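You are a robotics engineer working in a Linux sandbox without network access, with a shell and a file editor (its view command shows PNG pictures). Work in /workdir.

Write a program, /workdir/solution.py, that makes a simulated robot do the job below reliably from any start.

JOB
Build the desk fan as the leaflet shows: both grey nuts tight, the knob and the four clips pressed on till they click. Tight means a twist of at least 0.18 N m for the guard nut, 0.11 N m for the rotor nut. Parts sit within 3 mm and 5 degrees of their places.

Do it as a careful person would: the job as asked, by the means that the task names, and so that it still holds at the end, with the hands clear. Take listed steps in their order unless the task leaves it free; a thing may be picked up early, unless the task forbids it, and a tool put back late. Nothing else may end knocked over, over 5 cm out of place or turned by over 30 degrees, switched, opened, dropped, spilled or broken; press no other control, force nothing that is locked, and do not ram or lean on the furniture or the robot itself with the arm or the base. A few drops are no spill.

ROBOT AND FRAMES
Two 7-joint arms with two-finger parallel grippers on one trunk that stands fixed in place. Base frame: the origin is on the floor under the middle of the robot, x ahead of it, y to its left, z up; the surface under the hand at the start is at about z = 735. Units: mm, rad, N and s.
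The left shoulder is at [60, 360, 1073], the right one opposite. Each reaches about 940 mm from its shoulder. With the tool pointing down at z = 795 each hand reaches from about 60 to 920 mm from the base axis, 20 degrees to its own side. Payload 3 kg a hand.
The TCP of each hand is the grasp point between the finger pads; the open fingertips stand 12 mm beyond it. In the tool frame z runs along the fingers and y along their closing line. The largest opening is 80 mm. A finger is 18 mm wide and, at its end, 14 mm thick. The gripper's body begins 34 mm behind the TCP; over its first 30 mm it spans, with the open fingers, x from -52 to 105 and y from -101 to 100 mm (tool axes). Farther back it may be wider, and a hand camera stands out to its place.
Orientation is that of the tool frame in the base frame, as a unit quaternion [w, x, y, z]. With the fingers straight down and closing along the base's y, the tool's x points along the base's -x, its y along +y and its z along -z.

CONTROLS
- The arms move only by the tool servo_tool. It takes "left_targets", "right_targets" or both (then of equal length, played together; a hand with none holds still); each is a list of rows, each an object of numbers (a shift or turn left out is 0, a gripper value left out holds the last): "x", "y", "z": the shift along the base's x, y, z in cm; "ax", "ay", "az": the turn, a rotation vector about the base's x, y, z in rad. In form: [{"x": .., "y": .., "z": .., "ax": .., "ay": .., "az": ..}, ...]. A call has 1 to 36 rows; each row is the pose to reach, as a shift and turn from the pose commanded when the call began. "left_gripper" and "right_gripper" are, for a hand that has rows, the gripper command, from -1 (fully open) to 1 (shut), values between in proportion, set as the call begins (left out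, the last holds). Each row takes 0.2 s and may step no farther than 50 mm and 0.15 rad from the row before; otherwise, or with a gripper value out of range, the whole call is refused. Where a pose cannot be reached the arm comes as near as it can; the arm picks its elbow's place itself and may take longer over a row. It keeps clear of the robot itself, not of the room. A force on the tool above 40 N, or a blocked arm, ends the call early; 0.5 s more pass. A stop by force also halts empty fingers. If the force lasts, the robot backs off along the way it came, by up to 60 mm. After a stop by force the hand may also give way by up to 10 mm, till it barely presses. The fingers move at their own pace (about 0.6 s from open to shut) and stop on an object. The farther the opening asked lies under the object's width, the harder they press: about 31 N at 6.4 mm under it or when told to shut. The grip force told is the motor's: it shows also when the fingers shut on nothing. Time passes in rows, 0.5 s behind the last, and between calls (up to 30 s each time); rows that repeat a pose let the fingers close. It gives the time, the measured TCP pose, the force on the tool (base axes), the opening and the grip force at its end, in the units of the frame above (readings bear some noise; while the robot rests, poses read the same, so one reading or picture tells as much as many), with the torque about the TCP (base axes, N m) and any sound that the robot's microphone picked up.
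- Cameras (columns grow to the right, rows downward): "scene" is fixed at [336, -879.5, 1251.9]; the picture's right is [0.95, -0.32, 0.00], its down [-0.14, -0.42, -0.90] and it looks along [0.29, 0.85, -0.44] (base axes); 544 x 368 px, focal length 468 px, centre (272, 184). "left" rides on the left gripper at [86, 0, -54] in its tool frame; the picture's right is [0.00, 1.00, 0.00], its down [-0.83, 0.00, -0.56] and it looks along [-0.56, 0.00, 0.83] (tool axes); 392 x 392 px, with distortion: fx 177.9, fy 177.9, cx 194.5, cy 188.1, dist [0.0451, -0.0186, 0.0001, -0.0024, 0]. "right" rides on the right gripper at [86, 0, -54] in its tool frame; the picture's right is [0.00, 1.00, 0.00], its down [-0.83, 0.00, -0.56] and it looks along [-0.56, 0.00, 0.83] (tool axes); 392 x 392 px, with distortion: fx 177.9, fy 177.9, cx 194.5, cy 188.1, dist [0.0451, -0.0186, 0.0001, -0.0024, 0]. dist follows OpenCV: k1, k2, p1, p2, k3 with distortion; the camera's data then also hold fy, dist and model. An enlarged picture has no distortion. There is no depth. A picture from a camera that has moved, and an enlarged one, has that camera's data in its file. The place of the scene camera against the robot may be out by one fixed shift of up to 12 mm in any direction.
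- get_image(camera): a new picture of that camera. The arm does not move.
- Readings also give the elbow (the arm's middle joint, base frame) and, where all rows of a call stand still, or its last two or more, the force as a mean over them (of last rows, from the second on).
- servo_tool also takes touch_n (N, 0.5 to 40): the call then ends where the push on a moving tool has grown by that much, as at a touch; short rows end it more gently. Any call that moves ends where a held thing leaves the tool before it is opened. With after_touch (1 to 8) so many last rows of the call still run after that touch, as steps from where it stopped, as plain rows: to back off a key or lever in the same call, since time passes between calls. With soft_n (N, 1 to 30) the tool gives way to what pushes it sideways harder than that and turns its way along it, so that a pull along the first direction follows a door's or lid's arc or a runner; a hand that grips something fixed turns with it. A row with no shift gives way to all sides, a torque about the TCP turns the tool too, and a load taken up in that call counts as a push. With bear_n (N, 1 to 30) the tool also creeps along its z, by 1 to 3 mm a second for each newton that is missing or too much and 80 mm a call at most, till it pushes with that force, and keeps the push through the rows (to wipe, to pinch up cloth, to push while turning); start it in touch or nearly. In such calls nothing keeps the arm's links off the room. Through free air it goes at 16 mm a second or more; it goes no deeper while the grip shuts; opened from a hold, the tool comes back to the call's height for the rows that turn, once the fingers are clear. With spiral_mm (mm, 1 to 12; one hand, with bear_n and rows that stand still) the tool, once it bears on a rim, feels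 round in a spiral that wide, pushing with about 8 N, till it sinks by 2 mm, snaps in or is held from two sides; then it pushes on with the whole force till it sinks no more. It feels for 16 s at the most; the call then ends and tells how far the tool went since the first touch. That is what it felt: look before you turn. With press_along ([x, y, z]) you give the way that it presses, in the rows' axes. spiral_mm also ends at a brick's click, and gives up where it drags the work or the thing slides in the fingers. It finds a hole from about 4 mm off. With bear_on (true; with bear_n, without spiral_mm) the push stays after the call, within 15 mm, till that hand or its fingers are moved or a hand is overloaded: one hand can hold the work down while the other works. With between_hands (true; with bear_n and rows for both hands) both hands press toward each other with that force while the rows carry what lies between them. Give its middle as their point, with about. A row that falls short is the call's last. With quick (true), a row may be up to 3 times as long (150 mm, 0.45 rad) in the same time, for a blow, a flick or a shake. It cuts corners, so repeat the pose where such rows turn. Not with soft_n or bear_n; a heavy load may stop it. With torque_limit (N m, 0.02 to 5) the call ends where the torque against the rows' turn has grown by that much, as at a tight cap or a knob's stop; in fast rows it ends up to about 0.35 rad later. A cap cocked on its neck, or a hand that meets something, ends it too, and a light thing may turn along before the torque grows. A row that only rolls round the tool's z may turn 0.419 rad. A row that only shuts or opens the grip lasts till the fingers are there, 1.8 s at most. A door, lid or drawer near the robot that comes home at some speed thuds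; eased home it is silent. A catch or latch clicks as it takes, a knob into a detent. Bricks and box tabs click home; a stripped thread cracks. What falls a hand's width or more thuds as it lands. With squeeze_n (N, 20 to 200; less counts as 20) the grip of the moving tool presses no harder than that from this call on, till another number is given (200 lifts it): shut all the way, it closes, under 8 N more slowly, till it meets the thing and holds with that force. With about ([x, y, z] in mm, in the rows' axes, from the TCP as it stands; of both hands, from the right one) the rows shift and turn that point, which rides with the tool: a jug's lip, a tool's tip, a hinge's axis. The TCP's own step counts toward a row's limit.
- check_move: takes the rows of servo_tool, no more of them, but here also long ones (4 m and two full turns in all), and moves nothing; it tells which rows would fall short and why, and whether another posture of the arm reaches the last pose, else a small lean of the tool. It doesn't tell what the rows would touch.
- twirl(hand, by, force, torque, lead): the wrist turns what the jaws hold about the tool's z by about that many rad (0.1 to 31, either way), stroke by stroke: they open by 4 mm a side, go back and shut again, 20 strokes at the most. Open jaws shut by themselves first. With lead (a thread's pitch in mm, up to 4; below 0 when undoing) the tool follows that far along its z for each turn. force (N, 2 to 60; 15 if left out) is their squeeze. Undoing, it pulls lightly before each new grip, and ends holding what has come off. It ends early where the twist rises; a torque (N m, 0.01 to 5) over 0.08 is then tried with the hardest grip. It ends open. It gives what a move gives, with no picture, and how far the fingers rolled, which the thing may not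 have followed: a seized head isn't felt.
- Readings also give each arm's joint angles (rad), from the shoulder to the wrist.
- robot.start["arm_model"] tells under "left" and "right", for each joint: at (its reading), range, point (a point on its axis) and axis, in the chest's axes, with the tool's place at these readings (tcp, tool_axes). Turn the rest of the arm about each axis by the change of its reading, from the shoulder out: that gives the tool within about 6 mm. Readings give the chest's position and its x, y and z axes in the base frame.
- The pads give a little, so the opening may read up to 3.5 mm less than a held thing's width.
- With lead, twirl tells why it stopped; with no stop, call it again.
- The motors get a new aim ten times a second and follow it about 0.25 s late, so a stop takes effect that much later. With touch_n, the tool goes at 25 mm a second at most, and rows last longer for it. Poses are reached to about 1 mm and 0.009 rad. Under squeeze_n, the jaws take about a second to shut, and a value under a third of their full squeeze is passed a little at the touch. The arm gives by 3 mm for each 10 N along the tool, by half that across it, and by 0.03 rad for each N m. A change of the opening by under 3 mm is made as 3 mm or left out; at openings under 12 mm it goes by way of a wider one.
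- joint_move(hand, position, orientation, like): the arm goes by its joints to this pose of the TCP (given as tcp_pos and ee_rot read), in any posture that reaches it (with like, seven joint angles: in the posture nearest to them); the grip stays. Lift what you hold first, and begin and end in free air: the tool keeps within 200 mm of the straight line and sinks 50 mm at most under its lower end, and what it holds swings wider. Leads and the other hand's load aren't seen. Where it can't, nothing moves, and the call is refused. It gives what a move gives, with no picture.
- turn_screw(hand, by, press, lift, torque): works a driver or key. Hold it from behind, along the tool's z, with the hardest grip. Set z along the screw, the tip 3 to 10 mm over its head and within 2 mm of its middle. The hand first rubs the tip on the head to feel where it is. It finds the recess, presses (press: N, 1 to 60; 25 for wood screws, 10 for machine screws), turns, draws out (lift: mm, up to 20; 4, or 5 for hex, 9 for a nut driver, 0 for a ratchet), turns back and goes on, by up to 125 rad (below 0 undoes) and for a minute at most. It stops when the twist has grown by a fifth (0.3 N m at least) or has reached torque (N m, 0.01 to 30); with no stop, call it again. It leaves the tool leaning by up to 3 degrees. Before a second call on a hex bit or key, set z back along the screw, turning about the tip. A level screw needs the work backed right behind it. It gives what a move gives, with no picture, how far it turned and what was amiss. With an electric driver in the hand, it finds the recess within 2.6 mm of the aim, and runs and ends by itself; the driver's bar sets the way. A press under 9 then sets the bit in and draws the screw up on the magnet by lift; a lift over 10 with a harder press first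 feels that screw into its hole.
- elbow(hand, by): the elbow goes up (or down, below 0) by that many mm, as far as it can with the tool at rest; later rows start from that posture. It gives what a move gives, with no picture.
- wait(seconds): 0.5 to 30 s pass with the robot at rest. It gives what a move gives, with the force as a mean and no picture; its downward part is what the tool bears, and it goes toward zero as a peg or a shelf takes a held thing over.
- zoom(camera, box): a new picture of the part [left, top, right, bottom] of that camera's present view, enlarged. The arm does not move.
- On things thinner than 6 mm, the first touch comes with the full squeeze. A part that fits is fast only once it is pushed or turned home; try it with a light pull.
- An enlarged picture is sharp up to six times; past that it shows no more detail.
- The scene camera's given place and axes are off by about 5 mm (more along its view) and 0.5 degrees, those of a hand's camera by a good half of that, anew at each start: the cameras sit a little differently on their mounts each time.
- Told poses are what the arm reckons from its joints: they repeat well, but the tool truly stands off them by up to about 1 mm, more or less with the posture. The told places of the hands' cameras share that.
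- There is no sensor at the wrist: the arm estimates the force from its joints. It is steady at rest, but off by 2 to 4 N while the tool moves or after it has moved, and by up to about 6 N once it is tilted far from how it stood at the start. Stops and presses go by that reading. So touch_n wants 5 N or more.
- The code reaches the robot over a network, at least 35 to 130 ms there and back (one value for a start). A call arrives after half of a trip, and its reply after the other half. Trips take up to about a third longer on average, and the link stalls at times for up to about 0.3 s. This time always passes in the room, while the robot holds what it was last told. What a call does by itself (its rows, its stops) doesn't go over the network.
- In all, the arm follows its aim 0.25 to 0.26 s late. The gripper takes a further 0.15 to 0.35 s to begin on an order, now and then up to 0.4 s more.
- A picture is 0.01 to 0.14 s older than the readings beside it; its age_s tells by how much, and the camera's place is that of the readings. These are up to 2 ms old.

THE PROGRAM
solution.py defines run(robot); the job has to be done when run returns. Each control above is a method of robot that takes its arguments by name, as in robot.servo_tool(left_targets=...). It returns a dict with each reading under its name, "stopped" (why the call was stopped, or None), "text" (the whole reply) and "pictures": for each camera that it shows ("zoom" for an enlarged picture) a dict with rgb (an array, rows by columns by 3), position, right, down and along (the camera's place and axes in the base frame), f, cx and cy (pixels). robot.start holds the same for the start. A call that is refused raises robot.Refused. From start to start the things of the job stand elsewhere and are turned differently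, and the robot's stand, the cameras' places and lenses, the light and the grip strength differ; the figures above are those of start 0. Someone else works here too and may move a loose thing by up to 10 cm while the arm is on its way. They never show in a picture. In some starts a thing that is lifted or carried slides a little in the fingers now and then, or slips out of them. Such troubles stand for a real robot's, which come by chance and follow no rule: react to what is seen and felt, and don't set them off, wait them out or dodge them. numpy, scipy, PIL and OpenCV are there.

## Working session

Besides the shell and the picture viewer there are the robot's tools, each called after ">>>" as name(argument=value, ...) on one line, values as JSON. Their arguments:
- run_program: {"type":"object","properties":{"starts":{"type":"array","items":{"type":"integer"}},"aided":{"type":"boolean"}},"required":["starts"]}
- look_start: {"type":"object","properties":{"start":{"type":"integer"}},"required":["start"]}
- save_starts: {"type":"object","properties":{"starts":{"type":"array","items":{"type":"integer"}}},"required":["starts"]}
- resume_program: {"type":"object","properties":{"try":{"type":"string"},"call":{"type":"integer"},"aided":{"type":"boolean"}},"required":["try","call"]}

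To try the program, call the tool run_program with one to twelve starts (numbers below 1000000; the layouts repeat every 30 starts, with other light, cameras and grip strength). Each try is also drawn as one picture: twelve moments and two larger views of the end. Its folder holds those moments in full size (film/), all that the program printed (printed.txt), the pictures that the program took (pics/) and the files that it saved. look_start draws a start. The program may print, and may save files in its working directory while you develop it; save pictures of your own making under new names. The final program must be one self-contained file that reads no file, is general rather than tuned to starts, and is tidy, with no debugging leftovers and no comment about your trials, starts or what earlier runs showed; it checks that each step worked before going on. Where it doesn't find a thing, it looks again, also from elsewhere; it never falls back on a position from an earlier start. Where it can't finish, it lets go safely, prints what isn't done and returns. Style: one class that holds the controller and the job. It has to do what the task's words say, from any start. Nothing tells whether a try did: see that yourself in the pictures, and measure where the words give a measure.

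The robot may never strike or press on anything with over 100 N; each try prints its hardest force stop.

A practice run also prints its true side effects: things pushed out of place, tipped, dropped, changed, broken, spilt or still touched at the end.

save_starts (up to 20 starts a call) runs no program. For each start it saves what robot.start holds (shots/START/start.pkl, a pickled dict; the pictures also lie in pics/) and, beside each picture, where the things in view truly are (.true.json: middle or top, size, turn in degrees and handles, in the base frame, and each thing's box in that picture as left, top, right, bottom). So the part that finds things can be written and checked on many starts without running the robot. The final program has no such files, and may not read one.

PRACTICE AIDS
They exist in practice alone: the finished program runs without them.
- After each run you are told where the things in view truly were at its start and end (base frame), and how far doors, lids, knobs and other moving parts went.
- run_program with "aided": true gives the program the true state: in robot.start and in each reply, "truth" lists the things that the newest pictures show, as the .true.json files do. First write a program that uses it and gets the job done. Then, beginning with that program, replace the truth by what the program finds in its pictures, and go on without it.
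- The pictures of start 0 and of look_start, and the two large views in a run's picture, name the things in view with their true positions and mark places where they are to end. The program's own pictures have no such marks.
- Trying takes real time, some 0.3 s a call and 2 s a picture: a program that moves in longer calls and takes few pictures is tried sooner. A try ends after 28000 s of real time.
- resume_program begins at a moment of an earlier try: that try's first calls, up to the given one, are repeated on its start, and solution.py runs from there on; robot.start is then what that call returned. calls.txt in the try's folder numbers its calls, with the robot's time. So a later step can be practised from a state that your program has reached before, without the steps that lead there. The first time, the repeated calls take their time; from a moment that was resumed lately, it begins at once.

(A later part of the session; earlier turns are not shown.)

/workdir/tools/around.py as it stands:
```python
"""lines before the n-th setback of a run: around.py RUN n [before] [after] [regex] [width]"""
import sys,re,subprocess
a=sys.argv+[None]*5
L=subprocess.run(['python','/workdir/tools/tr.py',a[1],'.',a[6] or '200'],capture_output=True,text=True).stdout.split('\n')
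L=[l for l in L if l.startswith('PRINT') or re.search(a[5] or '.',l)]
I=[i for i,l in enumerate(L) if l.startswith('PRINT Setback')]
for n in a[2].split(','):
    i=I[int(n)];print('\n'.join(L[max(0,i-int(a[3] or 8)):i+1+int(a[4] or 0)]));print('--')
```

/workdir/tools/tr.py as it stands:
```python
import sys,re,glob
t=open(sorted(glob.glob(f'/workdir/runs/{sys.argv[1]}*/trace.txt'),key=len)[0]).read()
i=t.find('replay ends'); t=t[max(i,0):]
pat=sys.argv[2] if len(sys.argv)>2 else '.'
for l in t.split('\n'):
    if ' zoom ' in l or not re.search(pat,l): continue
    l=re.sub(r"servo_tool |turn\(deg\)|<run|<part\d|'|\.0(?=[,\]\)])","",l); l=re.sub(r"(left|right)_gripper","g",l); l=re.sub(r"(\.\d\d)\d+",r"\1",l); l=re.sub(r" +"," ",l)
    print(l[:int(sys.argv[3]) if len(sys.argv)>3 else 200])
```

>>> run_program(starts=[27,100,101,102,103,104,105,106,107,108,109,110], aided=true)

```text
start 27: the program ran to its end; ended at 798 s after 476 calls; force stops 0; side effects: none; picture: runs/039_start27/film.png
truly, at the start (base frame, mm): fan stand middle [604.0, -5.0, 826.0], turned -85.0 degrees; bowl guard middle [567.0, 225.0, 760.0], turned -87.0 degrees; shaft spacer middle [715.0, 95.0, 739.0], turned 83.0 degrees; fan rotor middle [863.0, 284.0, 746.0], turned 174.0 degrees; domed guard middle [536.0, -222.0, 758.0], turned -79.0 degrees; speed knob middle [752.0, 22.0, 743.0], turned -160.0 degrees; guard nut middle [713.0, -165.0, 741.0], turned 60.0 degrees; rotor nut middle [739.0, -43.0, 743.0], turned -81.0 degrees; guard clip middle [553.0, 91.0, 744.0], turned 170.0 degrees; guard clip middle [684.0, -273.0, 744.0], turned 170.0 degrees; guard clip middle [786.0, -353.0, 744.0], turned 40.0 degrees; guard clip middle [760.0, -241.0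, 744.0], turned -21.0 degrees; suitcase wheel middle [636.0, -399.0, 741.0], turned -90.0 degrees; suitcase wheel middle [550.0, -399.0, 741.0], turned -90.0 degrees; castor leg middle [744.0, -409.0, 741.0], turned -94.0 degrees; suitcase wheel middle [636.0, -485.0, 741.0], turned -90.0 degrees
truly, at the end (base frame, mm): fan stand middle [387.0, -32.0, 826.0], turned 118.0 degrees; bowl guard middle [364.0, -44.0, 885.0], turned -62.0 degrees; shaft spacer middle [365.0, -44.0, 880.0], turned 75.0 degrees; fan rotor middle [362.0, -41.0, 896.0], turned 174.0 degrees; domed guard middle [365.0, -44.0, 917.0], turned -62.0 degrees; speed knob middle [434.0, -8.0, 763.0], turned 70.0 degrees; guard nut middle [364.0, -44.0, 870.0], turned 27.0 degrees; rotor nut middle [364.0, -44.0, 916.0], turned -88.0 degrees; guard clip middle [270.0, -15.0, 908.0], turned 174.0 degrees; guard clip middle [394.0, 50.0, 908.0], turned -118.0 degrees; guard clip middle [334.0, -139.0, 908.0], turned 45.0 degrees; guard clip middle [459.0, -74.0, 908.0], turned 141.0 degrees; folded teal t-shirt middle [508.0, 570.0, 766.0], turned -89.0 degrees; brush tray middle [307.0, 565.0, 744.0], turned -90.0 degrees; folded grey t-shirt middle [500.0, 562.0, 745.0], turned -91.0 degrees; castor rail middle [508.0, -675.0, 756.0], turned -90.0 degrees
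The fan is built.

start 100: the program ran to its end; ended at 972 s after 583 calls; force stops 1, the hardest at 40 N; side effects: none; picture: runs/039_start100/film.png
truly, at the start (base frame, mm): fan stand middle [638.0, -86.0, 826.0], turned -87.0 degrees; bowl guard middle [374.0, -23.0, 760.0], turned -178.0 degrees; shaft spacer middle [622.0, 133.0, 739.0], turned 119.0 degrees; fan rotor middle [822.0, 148.0, 746.0], turned 1.0 degrees; domed guard middle [564.0, -305.0, 758.0], turned -90.0 degrees; speed knob middle [797.0, -117.0, 743.0], turned 109.0 degrees; guard nut middle [698.0, 31.0, 741.0], turned -56.0 degrees; rotor nut middle [588.0, -186.0, 743.0], turned 110.0 degrees; guard clip middle [696.0, -284.0, 744.0], turned -178.0 degrees; guard clip middle [704.0, -177.0, 744.0], turned -18.0 degrees; guard clip middle [689.0, -394.0, 744.0], turned -131.0 degrees; guard clip middle [656.0, -178.0, 744.0], turned 106.0 degrees; suitcase wheel middle [550.0, -499.0, 741.0], turned -90.0 degrees; suitcase wheel middle [636.0, -499.0, 741.0], turned -90.0 degrees; folded teal t-shirt middle [508.0, 470.0, 766.0], turned -89.0 degrees; desk fan leaflet middle [934.0, -165.0, 868.0], turned -90.0 degrees
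truly, at the end (base frame, mm): fan stand middle [374.0, -205.0, 826.0], turned 115.0 degrees; bowl guard middle [351.0, -216.0, 885.0], turned 26.0 degrees; shaft spacer middle [351.0, -216.0, 880.0], turned 129.0 degrees; fan rotor middle [354.0, -218.0, 896.0], turned 4.0 degrees; domed guard middle [351.0, -215.0, 917.0], turned -154.0 degrees; speed knob middle [422.0, -182.0, 763.0], turned -46.0 degrees; guard nut middle [351.0, -216.0, 870.0], turned -77.0 degrees; rotor nut middle [351.0, -216.0, 916.0], turned 169.0 degrees; guard clip middle [319.0, -310.0, 908.0], turned -107.0 degrees; guard clip middle [383.0, -123.0, 908.0], turned -5.0 degrees; guard clip middle [445.0, -249.0, 908.0], turned 25.0 degrees; guard clip middle [258.0, -184.0, 908.0], turned 78.0 degrees; folded teal t-shirt middle [508.0, 470.0, 766.0], turned -89.0 degrees; brush tray middle [307.0, 465.0, 744.0], turned -90.0 degrees; folded grey t-shirt middle [500.0, 462.0, 745.0], turned -91.0 degrees; suitcase wheel middle [550.0, -585.0, 741.0], turned -90.0 degrees
Setback at 66 s: stopped in row 1 (right hand): the force on the tool passed its limit at 40 N (the readings are from after the stop); the commanded pose is now the measured one.
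Setback at 164 s: the bowl sits badly in the fingers.
Setback at 237 s: the bowl slipped out of the fingers.
The fan is built.

start 101: the program ran to its end; ended at 821 s after 487 calls; force stops 0; side effects: none; picture: runs/039_start101/film.png
truly, at the start (base frame, mm): fan stand middle [603.0, 106.0, 826.0], turned -96.0 degrees; bowl guard middle [571.0, 306.0, 760.0], turned 28.0 degrees; shaft spacer middle [775.0, 216.0, 739.0], turned -179.0 degrees; fan rotor middle [796.0, 421.0, 746.0], turned -152.0 degrees; domed guard middle [457.0, -128.0, 758.0], turned -130.0 degrees; speed knob middle [730.0, 283.0, 743.0], turned -67.0 degrees; guard nut middle [661.0, -96.0, 741.0], turned 78.0 degrees; rotor nut middle [789.0, -239.0, 743.0], turned 113.0 degrees; guard clip middle [784.0, -52.0, 744.0], turned 135.0 degrees; guard clip middle [728.0, 178.0, 744.0], turned -55.0 degrees; guard clip middle [724.0, -237.0, 744.0], turned 70.0 degrees; guard clip middle [619.0, -13.0, 744.0], turned 44.0 degrees; suitcase wheel middle [636.0, -299.0, 741.0], turned -90.0 degrees; suitcase wheel middle [550.0, -299.0, 741.0], turned -90.0 degrees; castor leg middle [744.0, -309.0, 741.0], turned -94.0 degrees; suitcase wheel middle [636.0, -385.0, 741.0], turned -90.0 degrees
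truly, at the end (base frame, mm): fan stand middle [416.0, 68.0, 826.0], turned 127.0 degrees; bowl guard middle [396.0, 53.0, 885.0], turned 37.0 degrees; shaft spacer middle [396.0, 53.0, 880.0], turned 173.0 degrees; fan rotor middle [392.0, 55.0, 896.0], turned -167.0 degrees; domed guard middle [396.0, 53.0, 917.0], turned -143.0 degrees; speed knob middle [458.0, 100.0, 763.0], turned -41.0 degrees; guard nut middle [396.0, 53.0, 870.0], turned 48.0 degrees; rotor nut middle [396.0, 53.0, 916.0], turned 94.0 degrees; guard clip middle [494.0, 39.0, 908.0], turned -17.0 degrees; guard clip middle [409.0, 151.0, 908.0], turned -40.0 degrees; guard clip middle [298.0, 67.0, 908.0], turned -5.0 degrees; guard clip middle [382.0, -45.0, 908.0], turned 126.0 degrees; folded teal t-shirt middle [508.0, 670.0, 766.0], turned -89.0 degrees; castor rail middle [508.0, -575.0, 756.0], turned -90.0 degrees; brush tray middle [307.0, 665.0, 744.0], turned -90.0 degrees; folded grey t-shirt middle [500.0, 662.0, 745.0], turned -91.0 degrees
The fan is built.

start 102: the program ran to its end; ended at 802 s after 465 calls; force stops 0; side effects: none; picture: runs/039_start102/film.png
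truly, at the start (base frame, mm): fan stand middle [605.0, -12.0, 826.0], turned -98.0 degrees; bowl guard middle [532.0, 194.0, 760.0], turned -146.0 degrees; shaft spacer middle [762.0, 27.0, 739.0], turned 146.0 degrees; fan rotor middle [816.0, 290.0, 746.0], turned 75.0 degrees; domed guard middle [517.0, -232.0, 758.0], turned -106.0 degrees; speed knob middle [741.0, 111.0, 743.0], turned 111.0 degrees; guard nut middle [778.0, -291.0, 741.0], turned -28.0 degrees; rotor nut middle [806.0, 60.0, 743.0], turned -3.0 degrees; guard clip middle [690.0, -144.0, 744.0], turned -133.0 degrees; guard clip middle [650.0, -191.0, 744.0], turned 13.0 degrees; guard clip middle [806.0, 153.0, 744.0], turned -74.0 degrees; guard clip middle [764.0, -69.0, 744.0], turned -19.0 degrees; suitcase wheel middle [550.0, -399.0, 741.0], turned -90.0 degrees; suitcase wheel middle [636.0, -399.0, 741.0], turned -90.0 degrees; suitcase wheel middle [550.0, -485.0, 741.0], turned -90.0 degrees; suitcase wheel middle [636.0, -485.0, 741.0], turned -90.0 degrees
truly, at the end (base frame, mm): fan stand middle [433.0, -18.0, 826.0], turned 35.0 degrees; bowl guard middle [418.0, 3.0, 885.0], turned -145.0 degrees; shaft spacer middle [418.0, 2.0, 880.0], turned 146.0 degrees; fan rotor middle [422.0, 5.0, 896.0], turned 79.0 degrees; domed guard middle [418.0, 3.0, 917.0], turned -55.0 degrees; speed knob middle [463.0, -61.0, 763.0], turned -45.0 degrees; guard nut middle [419.0, 3.0, 870.0], turned -48.0 degrees; rotor nut middle [419.0, 3.0, 916.0], turned -24.0 degrees; guard clip middle [516.0, -15.0, 908.0], turned -20.0 degrees; guard clip middle [436.0, 100.0, 908.0], turned 81.0 degrees; guard clip middle [401.0, -95.0, 908.0], turned -162.0 degrees; guard clip middle [321.0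, 20.0, 908.0], turned 6.0 degrees; folded teal t-shirt middle [508.0, 570.0, 766.0], turned -89.0 degrees; brush tray middle [307.0, 565.0, 744.0], turned -90.0 degrees; folded grey t-shirt middle [500.0, 562.0, 745.0], turned -91.0 degrees; castor rail middle [508.0, -675.0, 756.0], turned -90.0 degrees
The fan is built.

start 103: the program ran to its end; ended at 778 s after 464 calls; force stops 0; side effects: none; picture: runs/039_start103/film.png
truly, at the start (base frame, mm): fan stand middle [693.0, -70.0, 826.0], turned -89.0 degrees; bowl guard middle [542.0, 146.0, 760.0], turned -66.0 degrees; shaft spacer middle [834.0, -56.0, 739.0], turned -147.0 degrees; fan rotor middle [814.0, 242.0, 746.0], turned -171.0 degrees; domed guard middle [596.0, -257.0, 758.0], turned -89.0 degrees; speed knob middle [564.0, -39.0, 743.0], turned -107.0 degrees; guard nut middle [825.0, -257.0, 741.0], turned -57.0 degrees; rotor nut middle [885.0, -379.0, 743.0], turned -18.0 degrees; guard clip middle [786.0, -371.0, 744.0], turned 50.0 degrees; guard clip middle [719.0, -223.0, 744.0], turned -174.0 degrees; guard clip middle [829.0, -104.0, 744.0], turned 1.0 degrees; guard clip middle [720.0, -298.0, 744.0], turned 166.0 degrees; suitcase wheel middle [600.0, -449.0, 741.0], turned -90.0 degrees; suitcase wheel middle [686.0, -449.0, 741.0], turned -90.0 degrees; suitcase wheel middle [600.0, -535.0, 741.0], turned -90.0 degrees; suitcase wheel middle [686.0, -535.0, 741.0], turned -90.0 degrees
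truly, at the end (base frame, mm): fan stand middle [411.0, 5.0, 826.0], turned 38.0 degrees; bowl guard middle [396.0, 25.0, 885.0], turned -52.0 degrees; shaft spacer middle [396.0, 25.0, 880.0], turned -166.0 degrees; fan rotor middle [392.0, 27.0, 896.0], turned -168.0 degrees; domed guard middle [396.0, 25.0, 917.0], turned -53.0 degrees; speed knob middle [444.0, -37.0, 763.0], turned -103.0 degrees; guard nut middle [396.0, 25.0, 870.0], turned -53.0 degrees; rotor nut middle [396.0, 25.0, 916.0], turned -12.0 degrees; guard clip middle [298.0, 38.0, 908.0], turned -59.0 degrees; guard clip middle [409.0, 123.0, 908.0], turned -160.0 degrees; guard clip middle [383.0, -73.0, 908.0], turned -97.0 degrees; guard clip middle [494.0, 12.0, 908.0], turned -68.0 degrees; brush tray middle [357.0, 515.0, 744.0], turned -90.0 degrees; folded teal t-shirt middle [558.0, 520.0, 766.0], turned -89.0 degrees; folded grey t-shirt middle [550.0, 512.0, 745.0], turned -91.0 degrees; castor rail middle [558.0, -725.0, 756.0], turned -90.0 degrees
The fan is built.

start 104: the program ran to its end; ended at 909 s after 505 calls; force stops 0; side effects: none; picture: runs/039_start104/film.png
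truly, at the start (base frame, mm): fan stand middle [662.0, -64.0, 826.0], turned -89.0 degrees; bowl guard middle [569.0, 176.0, 760.0], turned -76.0 degrees; shaft spacer middle [715.0, 49.0, 739.0], turned -111.0 degrees; fan rotor middle [912.0, 185.0, 746.0], turned -93.0 degrees; domed guard middle [538.0, -258.0, 758.0], turned -80.0 degrees; speed knob middle [790.0, -83.0, 743.0], turned 55.0 degrees; guard nut middle [792.0, -151.0, 741.0], turned 179.0 degrees; rotor nut middle [778.0, 86.0, 743.0], turned 65.0 degrees; guard clip middle [846.0, 22.0, 744.0], turned 104.0 degrees; guard clip middle [732.0, -248.0, 744.0], turned 99.0 degrees; guard clip middle [720.0, -186.0, 744.0], turned 112.0 degrees; guard clip middle [801.0, -278.0, 744.0], turned 14.0 degrees; suitcase wheel middle [600.0, -449.0, 741.0], turned -90.0 degrees; suitcase wheel middle [686.0, -449.0, 741.0], turned -90.0 degrees; folded teal t-shirt middle [558.0, 520.0, 766.0], turned -89.0 degrees
truly, at the end (base frame, mm): fan stand middle [434.0, -19.0, 826.0], turned 36.0 degrees; bowl guard middle [419.0, 0.0, 885.0], turned -54.0 degrees; shaft spacer middle [419.0, 1.0, 880.0], turned -109.0 degrees; fan rotor middle [417.0, -3.0, 896.0], turned -76.0 degrees; domed guard middle [419.0, 1.0, 917.0], turned -54.0 degrees; speed knob middle [465.0, -62.0, 763.0], turned 158.0 degrees; guard nut middle [419.0, 1.0, 870.0], turned 156.0 degrees; rotor nut middle [419.0, 1.0, 916.0], turned 67.0 degrees; guard clip middle [403.0, -97.0, 908.0], turned -111.0 degrees; guard clip middle [436.0, 98.0, 908.0], turned 102.0 degrees; guard clip middle [517.0, -16.0, 908.0], turned -155.0 degrees; guard clip middle [322.0, 16.0, 908.0], turned -131.0 degrees; brush tray middle [357.0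, 515.0, 744.0], turned -90.0 degrees; folded teal t-shirt middle [558.0, 520.0, 766.0], turned -89.0 degrees; folded grey t-shirt middle [550.0, 512.0, 745.0], turned -91.0 degrees; castor rail middle [558.0, -725.0, 756.0], turned -90.0 degrees
The fan is built.

start 105: the program ran to its end; ended at 834 s after 502 calls; force stops 0; side effects: none; picture: runs/039_start105/film.png
truly, at the start (base frame, mm): fan stand middle [601.0, 34.0, 826.0], turned -83.0 degrees; bowl guard middle [573.0, 235.0, 760.0], turned 155.0 degrees; shaft spacer middle [716.0, 2.0, 739.0], turned -125.0 degrees; fan rotor middle [852.0, 252.0, 746.0], turned -161.0 degrees; domed guard middle [542.0, -177.0, 758.0], turned 75.0 degrees; speed knob middle [778.0, 108.0, 743.0], turned 114.0 degrees; guard nut middle [717.0, -209.0, 741.0], turned 60.0 degrees; rotor nut middle [735.0, -82.0, 743.0], turned 30.0 degrees; guard clip middle [796.0, -293.0, 744.0], turned -29.0 degrees; guard clip middle [758.0, 15.0, 744.0], turned -105.0 degrees; guard clip middle [785.0, -156.0, 744.0], turned 65.0 degrees; guard clip middle [719.0, 166.0, 744.0], turned -108.0 degrees; suitcase wheel middle [636.0, -399.0, 741.0], turned -90.0 degrees; suitcase wheel middle [550.0, -399.0, 741.0], turned -90.0 degrees; folded teal t-shirt middle [508.0, 570.0, 766.0], turned -89.0 degrees; folded grey t-shirt middle [500.0, 562.0, 745.0], turned -91.0 degrees
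truly, at the end (base frame, mm): fan stand middle [441.0, 17.0, 826.0], turned 121.0 degrees; bowl guard middle [419.0, 4.0, 885.0], turned 121.0 degrees; fan rotor middle [416.0, 7.0, 896.0], turned -174.0 degrees; domed guard middle [419.0, 4.0, 917.0], turned 31.0 degrees; speed knob middle [486.0, 44.0, 763.0], turned -24.0 degrees; guard nut middle [419.0, 4.0, 870.0], turned 31.0 degrees; rotor nut middle [419.0, 4.0, 916.0], turned 27.0 degrees; guard clip middle [395.0, -92.0, 908.0], turned 47.0 degrees; guard clip middle [323.0, 28.0, 908.0], turned 38.0 degrees; guard clip middle [515.0, -20.0, 908.0], turned -142.0 degrees; guard clip middle [443.0, 100.0, 908.0], turned -100.0 degrees; folded teal t-shirt middle [508.0, 570.0, 766.0], turned -89.0 degrees; brush tray middle [307.0, 565.0, 744.0], turned -90.0 degrees; folded grey t-shirt middle [500.0, 562.0, 745.0], turned -91.0 degrees; castor rail middle [508.0, -675.0, 756.0], turned -90.0 degrees; suitcase wheel middle [550.0, -485.0, 741.0], turned -90.0 degrees
The fan is built.

start 106: the program ran to its end; ended at 844 s after 498 calls; force stops 0; side effects: none; picture: runs/039_start106/film.png
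truly, at the start (base frame, mm): fan stand middle [623.0, 134.0, 826.0], turned -106.0 degrees; bowl guard middle [588.0, 355.0, 760.0], turned 166.0 degrees; shaft spacer middle [765.0, 37.0, 739.0], turned 24.0 degrees; fan rotor middle [848.0, 386.0, 746.0], turned -169.0 degrees; domed guard middle [544.0, -70.0, 758.0], turned 8.0 degrees; speed knob middle [488.0, 156.0, 743.0], turned -173.0 degrees; guard nut middle [722.0, -75.0, 741.0], turned -86.0 degrees; rotor nut middle [710.0, -156.0, 743.0], turned 102.0 degrees; guard clip middle [882.0, -237.0, 744.0], turned -154.0 degrees; guard clip middle [778.0, 192.0, 744.0], turned 65.0 degrees; guard clip middle [775.0, 142.0, 744.0], turned -91.0 degrees; guard clip middle [770.0, -147.0, 744.0], turned 56.0 degrees; castor rail middle [508.0, -575.0, 756.0], turned -90.0 degrees; suitcase wheel middle [550.0, -385.0, 741.0], turned -90.0 degrees; wheel axle middle [635.0, -750.0, 766.0], turned -90.0 degrees; suitcase wheel middle [636.0, -385.0, 741.0], turned -90.0 degrees
truly, at the end (base frame, mm): fan stand middle [355.0, 35.0, 826.0], turned 111.0 degrees; bowl guard middle [332.0, 26.0, 885.0], turned 111.0 degrees; fan rotor middle [334.0, 29.0, 896.0], turned 91.0 degrees; domed guard middle [614.0, -158.0, 758.0], turned 6.0 degrees; speed knob middle [404.0, 55.0, 763.0], turned 118.0 degrees; guard nut middle [331.0, 26.0, 870.0], turned -129.0 degrees; rotor nut middle [331.0, 26.0, 916.0], turned 90.0 degrees; guard clip middle [882.0, -237.0, 744.0], turned -154.0 degrees; guard clip middle [778.0, 192.0, 744.0], turned 65.0 degrees; guard clip middle [775.0, 142.0, 744.0], turned -91.0 degrees; guard clip middle [770.0, -147.0, 744.0], turned 56.0 degrees; folded teal t-shirt middle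 [508.0, 670.0, 766.0], turned -89.0 degrees; castor rail middle [508.0, -575.0, 756.0], turned -90.0 degrees; brush tray middle [307.0, 665.0, 744.0], turned -90.0 degrees; folded grey t-shirt middle [500.0, 662.0, 745.0], turned -91.0 degrees; suitcase wheel middle [550.0, -385.0, 741.0], turned -90.0 degrees
Setback at 51 s: the stand isn't where it was.
Setback at 653 s: the dome sits badly in the fingers.
Setback at 698 s: the stand isn't where it was.
Setback at 732 s: the stand isn't where it was.
Setback at 766 s: the stand isn't where it was.
Setback at 802 s: the stand isn't where it was.
Setback at 836 s: the stand isn't where it was.
Not done: dome, clip 1, clip 2, clip 3, clip 4.

start 107: the program ran to its end; ended at 960 s after 536 calls; force stops 0; side effects: none; picture: runs/039_start107/film.png
truly, at the start (base frame, mm): fan stand middle [632.0, 54.0, 826.0], turned -93.0 degrees; bowl guard middle [530.0, 265.0, 760.0], turned 180.0 degrees; shaft spacer middle [572.0, 151.0, 739.0], turned -153.0 degrees; fan rotor middle [720.0, 295.0, 746.0], turned -86.0 degrees; domed guard middle [566.0, -161.0, 758.0], turned -142.0 degrees; speed knob middle [798.0, -43.0, 743.0], turned -16.0 degrees; guard nut middle [750.0, -139.0, 741.0], turned -101.0 degrees; rotor nut middle [693.0, 187.0, 743.0], turned -152.0 degrees; guard clip middle [765.0, -204.0, 744.0], turned -17.0 degrees; guard clip middle [795.0, 28.0, 744.0], turned 141.0 degrees; guard clip middle [470.0, 46.0, 744.0], turned -57.0 degrees; guard clip middle [777.0, 189.0, 744.0], turned -53.0 degrees; suitcase wheel middle [550.0, -349.0, 741.0], turned -90.0 degrees; suitcase wheel middle [636.0, -349.0, 741.0], turned -90.0 degrees
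truly, at the end (base frame, mm): fan stand middle [372.0, -75.0, 826.0], turned 73.0 degrees; bowl guard middle [349.0, -68.0, 885.0], turned 163.0 degrees; shaft spacer middle [348.0, -68.0, 880.0], turned -159.0 degrees; fan rotor middle [345.0, -71.0, 896.0], turned -92.0 degrees; domed guard middle [349.0, -68.0, 917.0], turned -107.0 degrees; speed knob middle [423.0, -91.0, 763.0], turned 134.0 degrees; guard nut middle [348.0, -68.0, 870.0], turned -177.0 degrees; rotor nut middle [348.0, -68.0, 916.0], turned -160.0 degrees; guard clip middle [436.0, -21.0, 908.0], turned -169.0 degrees; guard clip middle [262.0, -115.0, 908.0], turned 141.0 degrees; guard clip middle [396.0, -155.0, 908.0], turned -164.0 degrees; guard clip middle [302.0, 19.0, 908.0], turned 42.0 degrees; folded teal t-shirt middle [508.0, 620.0, 766.0], turned -89.0 degrees; brush tray middle [307.0, 615.0, 744.0], turned -90.0 degrees; castor rail middle [508.0, -625.0, 756.0], turned -90.0 degrees; folded grey t-shirt middle [500.0, 612.0, 745.0], turned -91.0 degrees
Setback at 443 s: the rotor nut isn't where it was.
Setback at 808 s: no room to put the clip down.
The fan is built.

start 108: the program ran to its end; ended at 656 s after 423 calls; force stops 1, the hardest at 42 N; side effects: none; picture: runs/039_start108/film.png
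truly, at the start (base frame, mm): fan stand middle [516.0, 15.0, 826.0], turned -103.0 degrees; bowl guard middle [508.0, 237.0, 760.0], turned 56.0 degrees; shaft spacer middle [770.0, -26.0, 739.0], turned -22.0 degrees; fan rotor middle [777.0, 315.0, 746.0], turned -6.0 degrees; domed guard middle [615.0, -203.0, 758.0], turned -9.0 degrees; speed knob middle [802.0, 71.0, 743.0], turned -180.0 degrees; guard nut middle [780.0, 154.0, 741.0], turned -81.0 degrees; rotor nut middle [813.0, -249.0, 743.0], turned -56.0 degrees; guard clip middle [771.0, -75.0, 744.0], turned -175.0 degrees; guard clip middle [847.0, -52.0, 744.0], turned -81.0 degrees; guard clip middle [744.0, 20.0, 744.0], turned -47.0 degrees; guard clip middle [748.0, -188.0, 744.0], turned -159.0 degrees; suitcase wheel middle [600.0, -349.0, 741.0], turned -90.0 degrees; folded teal t-shirt middle [558.0, 620.0, 766.0], turned -89.0 degrees; suitcase wheel middle [686.0, -349.0, 741.0], turned -90.0 degrees; folded grey t-shirt middle [550.0, 612.0, 745.0], turned -91.0 degrees
truly, at the end (base frame, mm): fan stand middle [437.0, -18.0, 826.0], turned 25.0 degrees; bowl guard middle [445.0, 10.0, 892.0], turned 26.0 degrees; shaft spacer middle [770.0, -26.0, 739.0], turned -22.0 degrees; fan rotor middle [777.0, 315.0, 746.0], turned -6.0 degrees; domed guard middle [615.0, -203.0, 758.0], turned -9.0 degrees; speed knob middle [460.0, -66.0, 763.0], turned -30.0 degrees; guard nut middle [780.0, 154.0, 741.0], turned -81.0 degrees; rotor nut middle [813.0, -249.0, 743.0], turned -56.0 degrees; guard clip middle [771.0, -75.0, 744.0], turned -175.0 degrees; guard clip middle [847.0, -52.0, 744.0], turned -81.0 degrees; guard clip middle [744.0, 20.0, 744.0], turned -47.0 degrees; guard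 clip middle [748.0, -188.0, 744.0], turned -159.0 degrees; brush tray middle [357.0, 615.0, 744.0], turned -90.0 degrees; folded teal t-shirt middle [558.0, 620.0, 766.0], turned -89.0 degrees; castor rail middle [558.0, -625.0, 756.0], turned -90.0 degrees; folded grey t-shirt middle [550.0, 612.0, 745.0], turned -91.0 degrees
Setback at 62 s: stopped in row 22 (right hand): the force on the tool passed its limit at 42 N (the readings are from after the stop); the commanded pose is now the measured one.
Setback at 220 s: the bowl slipped out of the fingers.
Setback at 302 s: the stand isn't where it was.
Setback at 389 s: the stand isn't where it was.
Setback at 475 s: the stand isn't where it was.
Setback at 562 s: the stand isn't where it was.
Setback at 647 s: the stand isn't where it was.
Not done: bowl, guard nut, spacer, rotor, rotor nut, dome, clip 1, clip 2, clip 3, clip 4.

start 109: the program ran to its end; ended at 840 s after 471 calls; force stops 0; side effects: none; picture: runs/039_start109/film.png
truly, at the start (base frame, mm): fan stand middle [603.0, -63.0, 826.0], turned -92.0 degrees; bowl guard middle [438.0, 140.0, 760.0], turned -176.0 degrees; shaft spacer middle [771.0, -190.0, 739.0], turned 55.0 degrees; fan rotor middle [789.0, 214.0, 746.0], turned -19.0 degrees; domed guard middle [567.0, -228.0, 758.0], turned 1.0 degrees; speed knob middle [694.0, 64.0, 743.0], turned 26.0 degrees; guard nut middle [773.0, 65.0, 741.0], turned -26.0 degrees; rotor nut middle [794.0, -50.0, 743.0], turned -16.0 degrees; guard clip middle [768.0, 1.0, 744.0], turned -166.0 degrees; guard clip middle [682.0, -242.0, 744.0], turned 6.0 degrees; guard clip middle [496.0, -345.0, 744.0], turned -15.0 degrees; guard clip middle [666.0, -355.0, 744.0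], turned 86.0 degrees; desk fan leaflet middle [934.0, -115.0, 868.0], turned -90.0 degrees; suitcase wheel middle [636.0, -449.0, 741.0], turned -90.0 degrees; suitcase wheel middle [550.0, -449.0, 741.0], turned -90.0 degrees
truly, at the end (base frame, mm): fan stand middle [416.0, -69.0, 826.0], turned 6.0 degrees; bowl guard middle [413.0, -44.0, 885.0], turned -84.0 degrees; shaft spacer middle [413.0, -45.0, 880.0], turned 48.0 degrees; fan rotor middle [415.0, -48.0, 896.0], turned -17.0 degrees; domed guard middle [414.0, -44.0, 917.0], turned 6.0 degrees; speed knob middle [422.0, -122.0, 763.0], turned -137.0 degrees; guard nut middle [413.0, -44.0, 870.0], turned -37.0 degrees; rotor nut middle [413.0, -44.0, 916.0], turned 1.0 degrees; guard clip middle [350.0, -121.0, 908.0], turned 63.0 degrees; guard clip middle [490.0, -107.0, 908.0], turned 147.0 degrees; guard clip middle [336.0, 18.0, 908.0], turned -77.0 degrees; guard clip middle [476.0, 32.0, 908.0], turned 129.0 degrees; folded teal t-shirt middle [508.0, 520.0, 766.0], turned -89.0 degrees; brush tray middle [307.0, 515.0, 744.0], turned -90.0 degrees; folded grey t-shirt middle [500.0, 512.0, 745.0], turned -91.0 degrees; castor rail middle [508.0, -725.0, 756.0], turned -90.0 degrees
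The fan is built.

start 110: the program ran to its end; ended at 812 s after 465 calls; force stops 0; side effects: none; picture: runs/039_start110/film.png
truly, at the start (base frame, mm): fan stand middle [661.0, 21.0, 826.0], turned -86.0 degrees; bowl guard middle [443.0, 275.0, 760.0], turned -128.0 degrees; shaft spacer middle [593.0, 123.0, 739.0], turned -26.0 degrees; fan rotor middle [819.0, 378.0, 746.0], turned 17.0 degrees; domed guard middle [555.0, -177.0, 758.0], turned -29.0 degrees; speed knob middle [498.0, 82.0, 743.0], turned 132.0 degrees; guard nut middle [720.0, -135.0, 741.0], turned -165.0 degrees; rotor nut middle [751.0, 229.0, 743.0], turned -165.0 degrees; guard clip middle [777.0, -146.0, 744.0], turned -50.0 degrees; guard clip middle [789.0, -243.0, 744.0], turned -114.0 degrees; guard clip middle [695.0, 145.0, 744.0], turned -118.0 degrees; guard clip middle [861.0, -279.0, 744.0], turned -28.0 degrees; suitcase wheel middle [550.0, -349.0, 741.0], turned -90.0 degrees; suitcase wheel middle [636.0, -349.0, 741.0], turned -90.0 degrees; suitcase wheel middle [550.0, -435.0, 741.0], turned -90.0 degrees; suitcase wheel middle [636.0, -435.0, 741.0], turned -90.0 degrees
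truly, at the end (base frame, mm): fan stand middle [380.0, -35.0, 826.0], turned 124.0 degrees; bowl guard middle [359.0, -49.0, 885.0], turned -55.0 degrees; shaft spacer middle [360.0, -49.0, 880.0], turned -36.0 degrees; fan rotor middle [363.0, -51.0, 896.0], turned 6.0 degrees; domed guard middle [360.0, -49.0, 917.0], turned -55.0 degrees; speed knob middle [424.0, -5.0, 763.0], turned 98.0 degrees; guard nut middle [359.0, -49.0, 870.0], turned 176.0 degrees; rotor nut middle [359.0, -49.0, 916.0], turned -176.0 degrees; guard clip middle [341.0, -146.0, 908.0], turned -116.0 degrees; guard clip middle [261.0, -31.0, 908.0], turned -102.0 degrees; guard clip middle [377.0, 48.0, 908.0], turned -106.0 degrees; guard clip middle [456.0, -67.0, 908.0], turned 79.0 degrees; folded teal t-shirt middle [508.0, 620.0, 766.0], turned -89.0 degrees; brush tray middle [307.0, 615.0, 744.0], turned -90.0 degrees; castor rail middle [508.0, -625.0, 756.0], turned -90.0 degrees; folded grey t-shirt middle [500.0, 612.0, 745.0], turned -91.0 degrees
The fan is built.
```

```bash
cd /workdir && grep -c leant runs/039_*/trace.txt | grep -v ":0"; python tools/around.py 039_start100 0 12 6 . 230; python tools/around.py 039_start108 0 10 5 . 230; python tools/around.py 039_start108 1 10 5 . 230
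```

```text
==== STEP site_stand t 34.9
c34 t=47.5 r n=16 {g: 0.37} travel<find<grip | [659.8, 0.8, 980.7] F [-1.4, -1.2, 0.1] M [0.06, -0.14, -0.09] w 24.7 0.1 | 
 fit002 measure<find at [663.16 -85.61 736.09] moved [0.16 0.39 1.09] [-0. 0. -0.34] support 0.66
c38 t=50.1 r n=7 travel<find<grip | [662.7, -85.4, 935.2] F [-0.5, -0.5, 0.2] M [0.18, 0.03, -0.02] w 24.7 0.0 | 
 fit003 measure<find at [663.26 -85.92 735.22] moved [ 0.11 -0.31 0.22] [0. 0. 0.37] support 0.55
 fit004 measure<find at [663.22 -85.55 734.92] moved [ 0.06 0.06 -0.08] [-0. -0. -0.58] support 0.57
c42 t=53.3 r n=11 {touch_n: 12} grip<site_stand<<module> | [663.5, -85.4, 895.2] F [-0.4, 0, -0.6] M [0.11, -0.05, 0.05] w 24.7 0.1 | 
c43 t=55.8 r n=6 {g: 1.0} grip<site_stand<<module> | [663.5, -85.5, 895.1] F [-0.6, 0, -0.5] M [-0.01, -0.09, 0.08] w 7.8 39.4 | 
c44 t=57.0 r n=3 lift<grip<site_stand | [664.1, -85.6, 919.7] F [-0.2, 0.1, -8.8] M [0.16, -0.14, -0.19] w 7.8 39.2 | 
c45 t=62.8 r n=25 travel<set_down<site_stand | [352, -213.2, 913.9] F [-0.3, -0.7, -9.2] M [0.11, 0.04, -0.08] w 7.8 38.8 | 
c46 t=65.0 r n=8 {touch_n: 7} set_down<site_stand<<module> | [352.4, -212.4, 895.4] F [-0.4, 0, -8.3] M [0.05, 0.07, 0.16] w 7.8 38.9 | STOP stopped in row 8 (right hand): touch | 
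c47 t=65.8 r n=4 {g: 0.37} release<set_down<site_stand | [353.3, -211.8, 895.1] F [0.1, 0, 0.2] M [0.22, 0.03, -0.11] w 24.7 0.0 | STOP stopped in row 1 (right hand): the force on the tool passed its limit at 40 N (the readings ar
PRINT Setback at 66 s: stopped in row 1 (right hand): the force on the tool passed its limit at 40 N (the readings are from after the stop); the commanded pose is now the measured one.
c48 t=67.6 r n=4 {g: -0.01} let_go<<module><_run_code | [352.7, -212.5, 894.6] F [-0.1, -0.1, 0.3] M [0.07, -0.04, -0.15] w 40.8 0.0 | stops so far: 1, the hardest at 40 N
c49 t=68.9 r n=4 lift<let_go<<module> | [352.4, -212.5, 934.3] F [-0.9, -0.4, -0.2] M [0.19, -0.01, 0.04] w 40.8 0.1 | stops so far: 1, the hardest at 40 N
c50 t=71.9 r n=12 travel<park<travel | [380, -589.7, 1039.7] F [-0.1, -0.3, 0.2] M [0.11, 0.13, -0.21] w 40.8 0.2 | stops so far: 1, the hardest at 40 N
c51 t=75.1 l n=13 {g: -1.0} travel<survey_views<survey | [399.6, 199.7, 1060.2] F [-1, -0.2, 0.3] M [0.15, -0.12, -0.15] w 80.1 0.2 | stops so far: 1, the hardest at 40 N
 TRUE fan stand [ 374 -198 826] yaw 124 tilt 0
c54 t=77.4 l n=8 {g: -1.0} travel<survey_views<survey | [580.5, 200.6, 1059.3] F [-1, 0.2, 0.5] M [0.08, -0.25, -0.11] w 80.1 0.0 | stops so far: 1, the hardest at 40 N
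--
==== STEP site_stand t 35.3
c34 t=47.9 r n=15 {g: 0.37} travel<find<grip | [551.5, 99.7, 980.9] F [0, -2, 0.3] M [0.19, -0.01, -0.23] w 25.1 0.0 | 
 fit002 measure<find at [540.29 9.09 735.64] moved [-0.71 1.09 0.64] [-0. -0. 1.61] support 0.58
c38 t=50.6 r n=7 travel<find<grip | [540.5, 9.4, 935.1] F [-0.4, 0.1, 0.6] M [-0.18, 0.02, -0.09] w 25.1 0.0 | 
 fit003 measure<find at [540.28 10.08 734.36] moved [-0.01 0.99 -0.64] [ 0. -0. -0.94] support 0.50
 fit004 measure<find at [540.21 9.09 735.2 ] moved [-0.08 0. 0.2 ] [ 0. -0. 0.03] support 0.50
c42 t=53.9 r n=11 {touch_n: 12} grip<site_stand<<module> | [540.5, 9.5, 895.3] F [0.3, -0.9, 1.3] M [-0.08, 0.19, -0.22] w 25.1 0.1 | 
c43 t=56.1 r n=6 {g: 1.0} grip<site_stand<<module> | [540.2, 9.5, 895.2] F [-1.4, -1, 0.6] M [0.1, 0.18, -0.2] w 7.8 30.0 | 
c44 t=57.5 r n=3 lift<grip<site_stand | [540.2, 9.5, 920] F [1.1, -0.2, -8.1] M [0.08, 0.12, -0.31] w 7.8 29.8 | 
c45 t=62.4 r n=22 travel<set_down<site_stand | [429.8, 3.2, 932.6] F [0.1, -0.4, -7.5] M [-0.02, -0.18, -0.08] w 7.4 29.6 | STOP stopped in row 22 (right hand): the force on the tool passed its limit at 42 N (the readings are from
PRINT Setback at 62 s: stopped in row 22 (right hand): the force on the tool passed its limit at 42 N (the readings are from after the stop); the commanded pose is now the measured one.
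c46 t=63.7 r n=4 lift<let_go<<module> | [429.6, 3.8, 964.9] F [-1, -0.1, -7.4] M [-0.07, -0.09, -0.32] w 7.4 30.1 | stops so far: 1, the hardest at 42 N
c47 t=67.8 r n=16 travel<set_down<let_go | [438.3, -32, 919.2] F [4.1, -7.4, 9.3] M [-0.23, 0.1, -0.16] w 7.3 29.7 | stops so far: 1, the hardest at 42 N
c48 t=68.9 r n=10 {touch_n: 7} set_down<let_go<<module> | [439.3, -32.5, 919.7] F [2, -1.9, -4] M [-0.06, 0.01, -0.21] w 7.3 29.8 | STOP stopped in row 3 (right hand): touch | stops so far: 1, the hardest at 42 N
c49 t=71.1 r n=4 {g: 0.37} release<set_down<let_go | [438.8, -32.6, 919.9] F [-0.8, -0.9, 0.4] M [0.03, -0.11, -0.29] w 25.3 0.0 | stops so far: 1, the hardest at 42 N
c50 t=72.2 r n=3 lift<release<set_down | [438.5, -32, 969.4] F [1.2, -0.5, -0.4] M [0.01, 0.03, -0.23] w 25.3 0.1 | stops so far: 1, the hardest at 42 N
--
c133 t=212.1 l n=3 lift<grip<take | [567, 292.5, 798] F [0.4, 0.3, -1.8] M [-0.1, 0.22, -0.14] w 1.8 30.5 | stops so far: 1, the hardest at 42 N
 TRUE bowl guard [507 237 784] yaw 56 tilt 1 rel [ 2.04 -81.73 13.85]
 fit023 see_held<see_held bowl at [507.54 235.78 759.72] moved [-0.61 -0.23 -0.59] [ 0.28 -0.57 -0.23] support 0.87
 HELD bowl [ 0.67 -82.64 38.29] model [ 0.42 -82.05 37.7 ] tilt 0.6
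c136 t=214.3 l n=7 bring_near<put_on<fit | [567.2, 292.5, 935.8] F [1.7, 0.6, -2] M [-0.17, 0.13, -0.19] w 1.8 30.5 | stops so far: 1, the hardest at 42 N
c137 t=217.7 l n=14 travel<measure_fan<measure_post | [448, -79.2, 979.8] F [-0.2, 0.2, -1] M [-0.18, 0.01, -0.22] w 1.6 30.0 | stops so far: 1, the hardest at 42 N
 TRUE bowl guard [369 -98 959] yaw 26 tilt 3 rel [ 1.32 -81.09 21.2 ]
 fit024 measure_fan<measure_post at [426.27 2.92 735. ] moved [-0.05 -0.05 0. ] [-0. -0. -0.27] support 0.66
 fit025 measure_fan<measure_post at [426.24 2.93 735. ] moved [-0.03 0.01 0. ] [-0. -0. -0.] support 0.96
c140 t=219.7 l n=7 travel<offer<put_on | [506.6, 22.3, 972.2] F [0.3, -0.1, -0.1] M [-0.13, 0.01, -0.13] w 0.0 23.6 | STOP stopped in row 6 (left hand): the held thing left the tool; the commanded pose is now the measured one | st
PRINT Setback at 220 s: the bowl slipped out of the fingers.
c141 t=221.5 l n=4 {g: 0.6} let_go<<module><_run_code | [506.9, 22.5, 972.1] F [0.7, 0.4, 0] M [-0.19, 0.04, -0.16] w 15.9 0.0 | stops so far: 1, the hardest at 42 N
c142 t=222.5 l n=2 lift<let_go<<module> | [506.8, 22.4, 975.3] F [0.1, -0.3, 0.5] M [-0.04, 0.07, -0.24] w 15.9 0.0 | stops so far: 1, the hardest at 42 N
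c143 t=226.6 l n=13 {g: -1.0} travel<survey_views<survey | [400, 200, 1060] F [0.5, 0.5, -0.2] M [-0.1, 0.11, -0.14] w 80.0 0.1 | stops so far: 1, the hardest at 42 N
 TRUE bowl guard [445 10 892] yaw 26 tilt 24
c146 t=228.2 elbow l n=0 {by: 200} raise_elbow<travel<survey_views | [399.5, 199.3, 1060.2] F [-0.3, -2.3, 0.2] M [0.15, 0.07, -0.21] w 80.0 0.1 | left hand out of reach, approached as far as the arm can: row 1 stops so far: 1, th
--
```

```bash
cd /workdir && python tools/around.py 039_start106 1 12 6 . 230; python tools/around.py 039_start106 2 6 0 . 230; python tools/around.py 039_start107 0,1 8 2 . 230
```

```text
c358 t=650.2 r n=8 bring_near<put_on<fit | [545.9, -72.9, 976.2] F [0.5, 0.1, 0.7] M [-0.09, 0.07, 0.05] w 44.4 33.4 | 
c359 t=652.6 r n=9 travel<offer<put_on | [371.2, 4.5, 994.6] F [1, -0.1, 4.4] M [0.22, 0.1, 0.1] w 44.2 32.9 | 
 TRUE fan stand [344 47 849] yaw 133 tilt 26
 TRUE bowl guard [303 36 897] yaw 133 tilt 26
 TRUE shaft spacer [305 35 892] yaw 32 tilt 26
 TRUE fan rotor [295 39 904] yaw -180 tilt 26
 TRUE domed guard [378 4 969] yaw 42 tilt 22 rel [ 6.88 -0.79 25.57]
 TRUE speed knob [405 78 803] yaw 141 tilt 26
 TRUE guard nut [309 34 882] yaw -104 tilt 26
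 TRUE rotor nut [290 39 924] yaw 111 tilt 26
 fit091 see_held<see_held dome at [371.13 4.5 944.75] moved [ 0.76 -0.13 0.86] [ 0.39 0.29 -0.41] support 0.38
 HELD dome [ 0.04 -0.15 49.59] model [-0.72 -0.14 50.45] tilt 0.5
PRINT Setback at 653 s: the dome sits badly in the fingers.
c365 t=655.2 r n=4 lift<let_go<<module> | [370.6, 4.4, 1022.9] F [-0.4, 0.9, 0] M [-0.14, 0.02, 0.13] w 44.2 32.4 | 
c366 t=659.5 r n=17 travel<set_down<let_go | [613.5, -158.2, 803.1] F [0.8, -0.8, 0.1] M [-0.05, 0.23, 0.2] w 44.2 32.8 | 
c367 t=661.7 r n=8 {touch_n: 7} set_down<let_go<<module> | [613.7, -158.5, 785.3] F [0.6, -1.5, 4.5] M [0.27, 0.15, 0.23] w 44.4 32.6 | 
c368 t=663.5 r n=4 {g: -0.67} release<set_down<let_go | [613.5, -158.4, 783.7] F [1.1, -0.5, 1.7] M [-0.02, 0.32, 0.18] w 67.2 0.1 | 
c369 t=664.7 r n=3 lift<release<set_down | [613.1, -158.6, 833.4] F [-0.4, 0.5, 0.7] M [-0.14, 0.09, 0.07] w 67.2 0.0 | 
c370 t=669.1 r n=19 travel<park<travel | [379.7, -590.4, 1039.8] F [-0.4, -0.8, 1.6] M [0.09, 0.11, 0.17] w 67.2 0.0 | 
--
c382 t=687.0 r n=13 {g: -1.0} travel<survey_views<survey | [400, -200, 1060.4] F [-0.3, -0.5, 0.9] M [-0.01, -0.03, 0.23] w 79.9 0.1 | 
c385 t=689.4 r n=8 {g: -1.0} travel<survey_views<survey | [579.8, -200.5, 1059.2] F [-0.2, 0.2, 0.2] M [-0.17, 0.14, 0.31] w 79.9 0.0 | 
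c388 t=691.9 r n=8 {g: -1.0} travel<survey_views<survey | [759.8, -199.8, 1060.2] F [-0.3, -0.2, 0.9] M [-0.01, 0.23, 0.17] w 79.9 0.2 | 
SURVEY [(stand, 369, 3), (dome, 615, -157), (clip, 775, 142), (clip, 770, -147), (clip, 777, 192), (clip, 882, -237)]
c391 t=698.5 r n=14 travel<measure_fan<measure_pegs | [456.3, 3.5, 980.8] F [-0.2, -0.6, 0.7] M [0.09, 0.04, 0.28] w 79.9 0.1 | 
 fit092 measure_fan<measure_pegs at [371.93 -1.81 735. ] moved [ 0.4 -0.33 0. ] [ 0. 0. -0.] support 0.34
PRINT Setback at 698 s: the stand isnt where it was.
--
 fit073 height_on_fan<height_on_fan rotor at [347.61 -70.69 884.68] moved [ 0.31 -0.06 -0.32] [-0. 0. -0.] support 0.84
 HEIGHT rotor -0.32
==== STEP fit rotor nut t 436.7
c243 t=441.2 l n=15 {g: -0.12} travel<find<grip | [669.1, 131.3, 810.8] F [-0.3, -1.7, -0.5] M [0.23, -0.09, 0.01] w 44.8 0.0 | 
 fit074 measure<measure_small at [693.6 187.11 734.23] moved [ 1.1 -1.39 -0.77] [ 0. -0. 0.] support 0.95
c245 t=443.3 l n=6 travel<find<grip | [693.9, 186.9, 788.9] F [-0.2, -1.6, -1.2] M [0.2, -0.11, -0.14] w 44.8 0.0 | 
 TRUE rotor nut [764 135 743] yaw -155 tilt 0
 fit075 measure<find at [693.6 187.11 735. ] moved [0. 0. 0.] [0. 0. 0.] support 0.00
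PRINT Setback at 443 s: the rotor nut isnt where it was.
c247 t=445.3 l n=4 {g: -0.52} let_go<<module><_run_code | [693.8, 186.9, 788.9] F [-0.2, -1.5, -1.2] M [0.19, -0.11, -0.14] w 60.8 0.0 | 
c248 t=446.7 l n=4 lift<let_go<<module> | [693.6, 186.8, 828.9] F [-1.4, -1, -0.9] M [0.2, -0.28, 0] w 60.8 0.1 | 
--
c448 t=804.8 l n=10 {touch_n: 12} grip<take<put_on | [794.1, 28.7, 751.8] F [-1.3, -1.7, 0.1] M [0.18, -0.28, -0.03] w 32.9 0.1 | 
c449 t=807.0 l n=6 {g: 1.0} grip<take<put_on | [794.2, 28.7, 751.9] F [-0.9, -1.8, -0.6] M [0.18, -0.13, -0.06] w 14.9 35.7 | 
 fit119 see_held<see_held clip at [794.51 28.3 735.29] moved [-0.62 0.16 0. ] [-0.18 -0.47 0. ] support 0.97
 HELD clip [ 2.14 0.04 16.67] model [ 1.51 0. 16.77] tilt 0.5
c451 t=808.5 l n=3 lift<grip<take | [794.4, 28.9, 777.5] F [-0.9, -2.8, -0.4] M [0.3, -0.26, -0.06] w 14.9 35.9 | 
 TRUE guard clip [795 28 769] yaw 141 tilt 0 rel [ 0.47 -0.75 8.52]
 fit120 see_held<see_held clip at [794.29 28.51 760.16] moved [-0.84 0.02 -0. ] [-0.37 0.04 -0. ] support 0.95
 HELD clip [ 2.32 -0.15 16.65] model [ 1.51 0. 16.77] tilt 0.4
PRINT Setback at 808 s: no room to put the clip down.
c453 t=810.1 l n=4 lift<let_go<<module> | [794, 28.4, 807.4] F [-1.7, -1.9, -1.3] M [0.23, -0.33, -0.16] w 14.9 36.2 | 
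c454 t=813.1 l n=11 travel<set_down<let_go | [619.6, 200.6, 769.3] F [-1.9, -2, -1.2] M [0.21, -0.29, -0.14] w 14.9 36.2 | 
--
```

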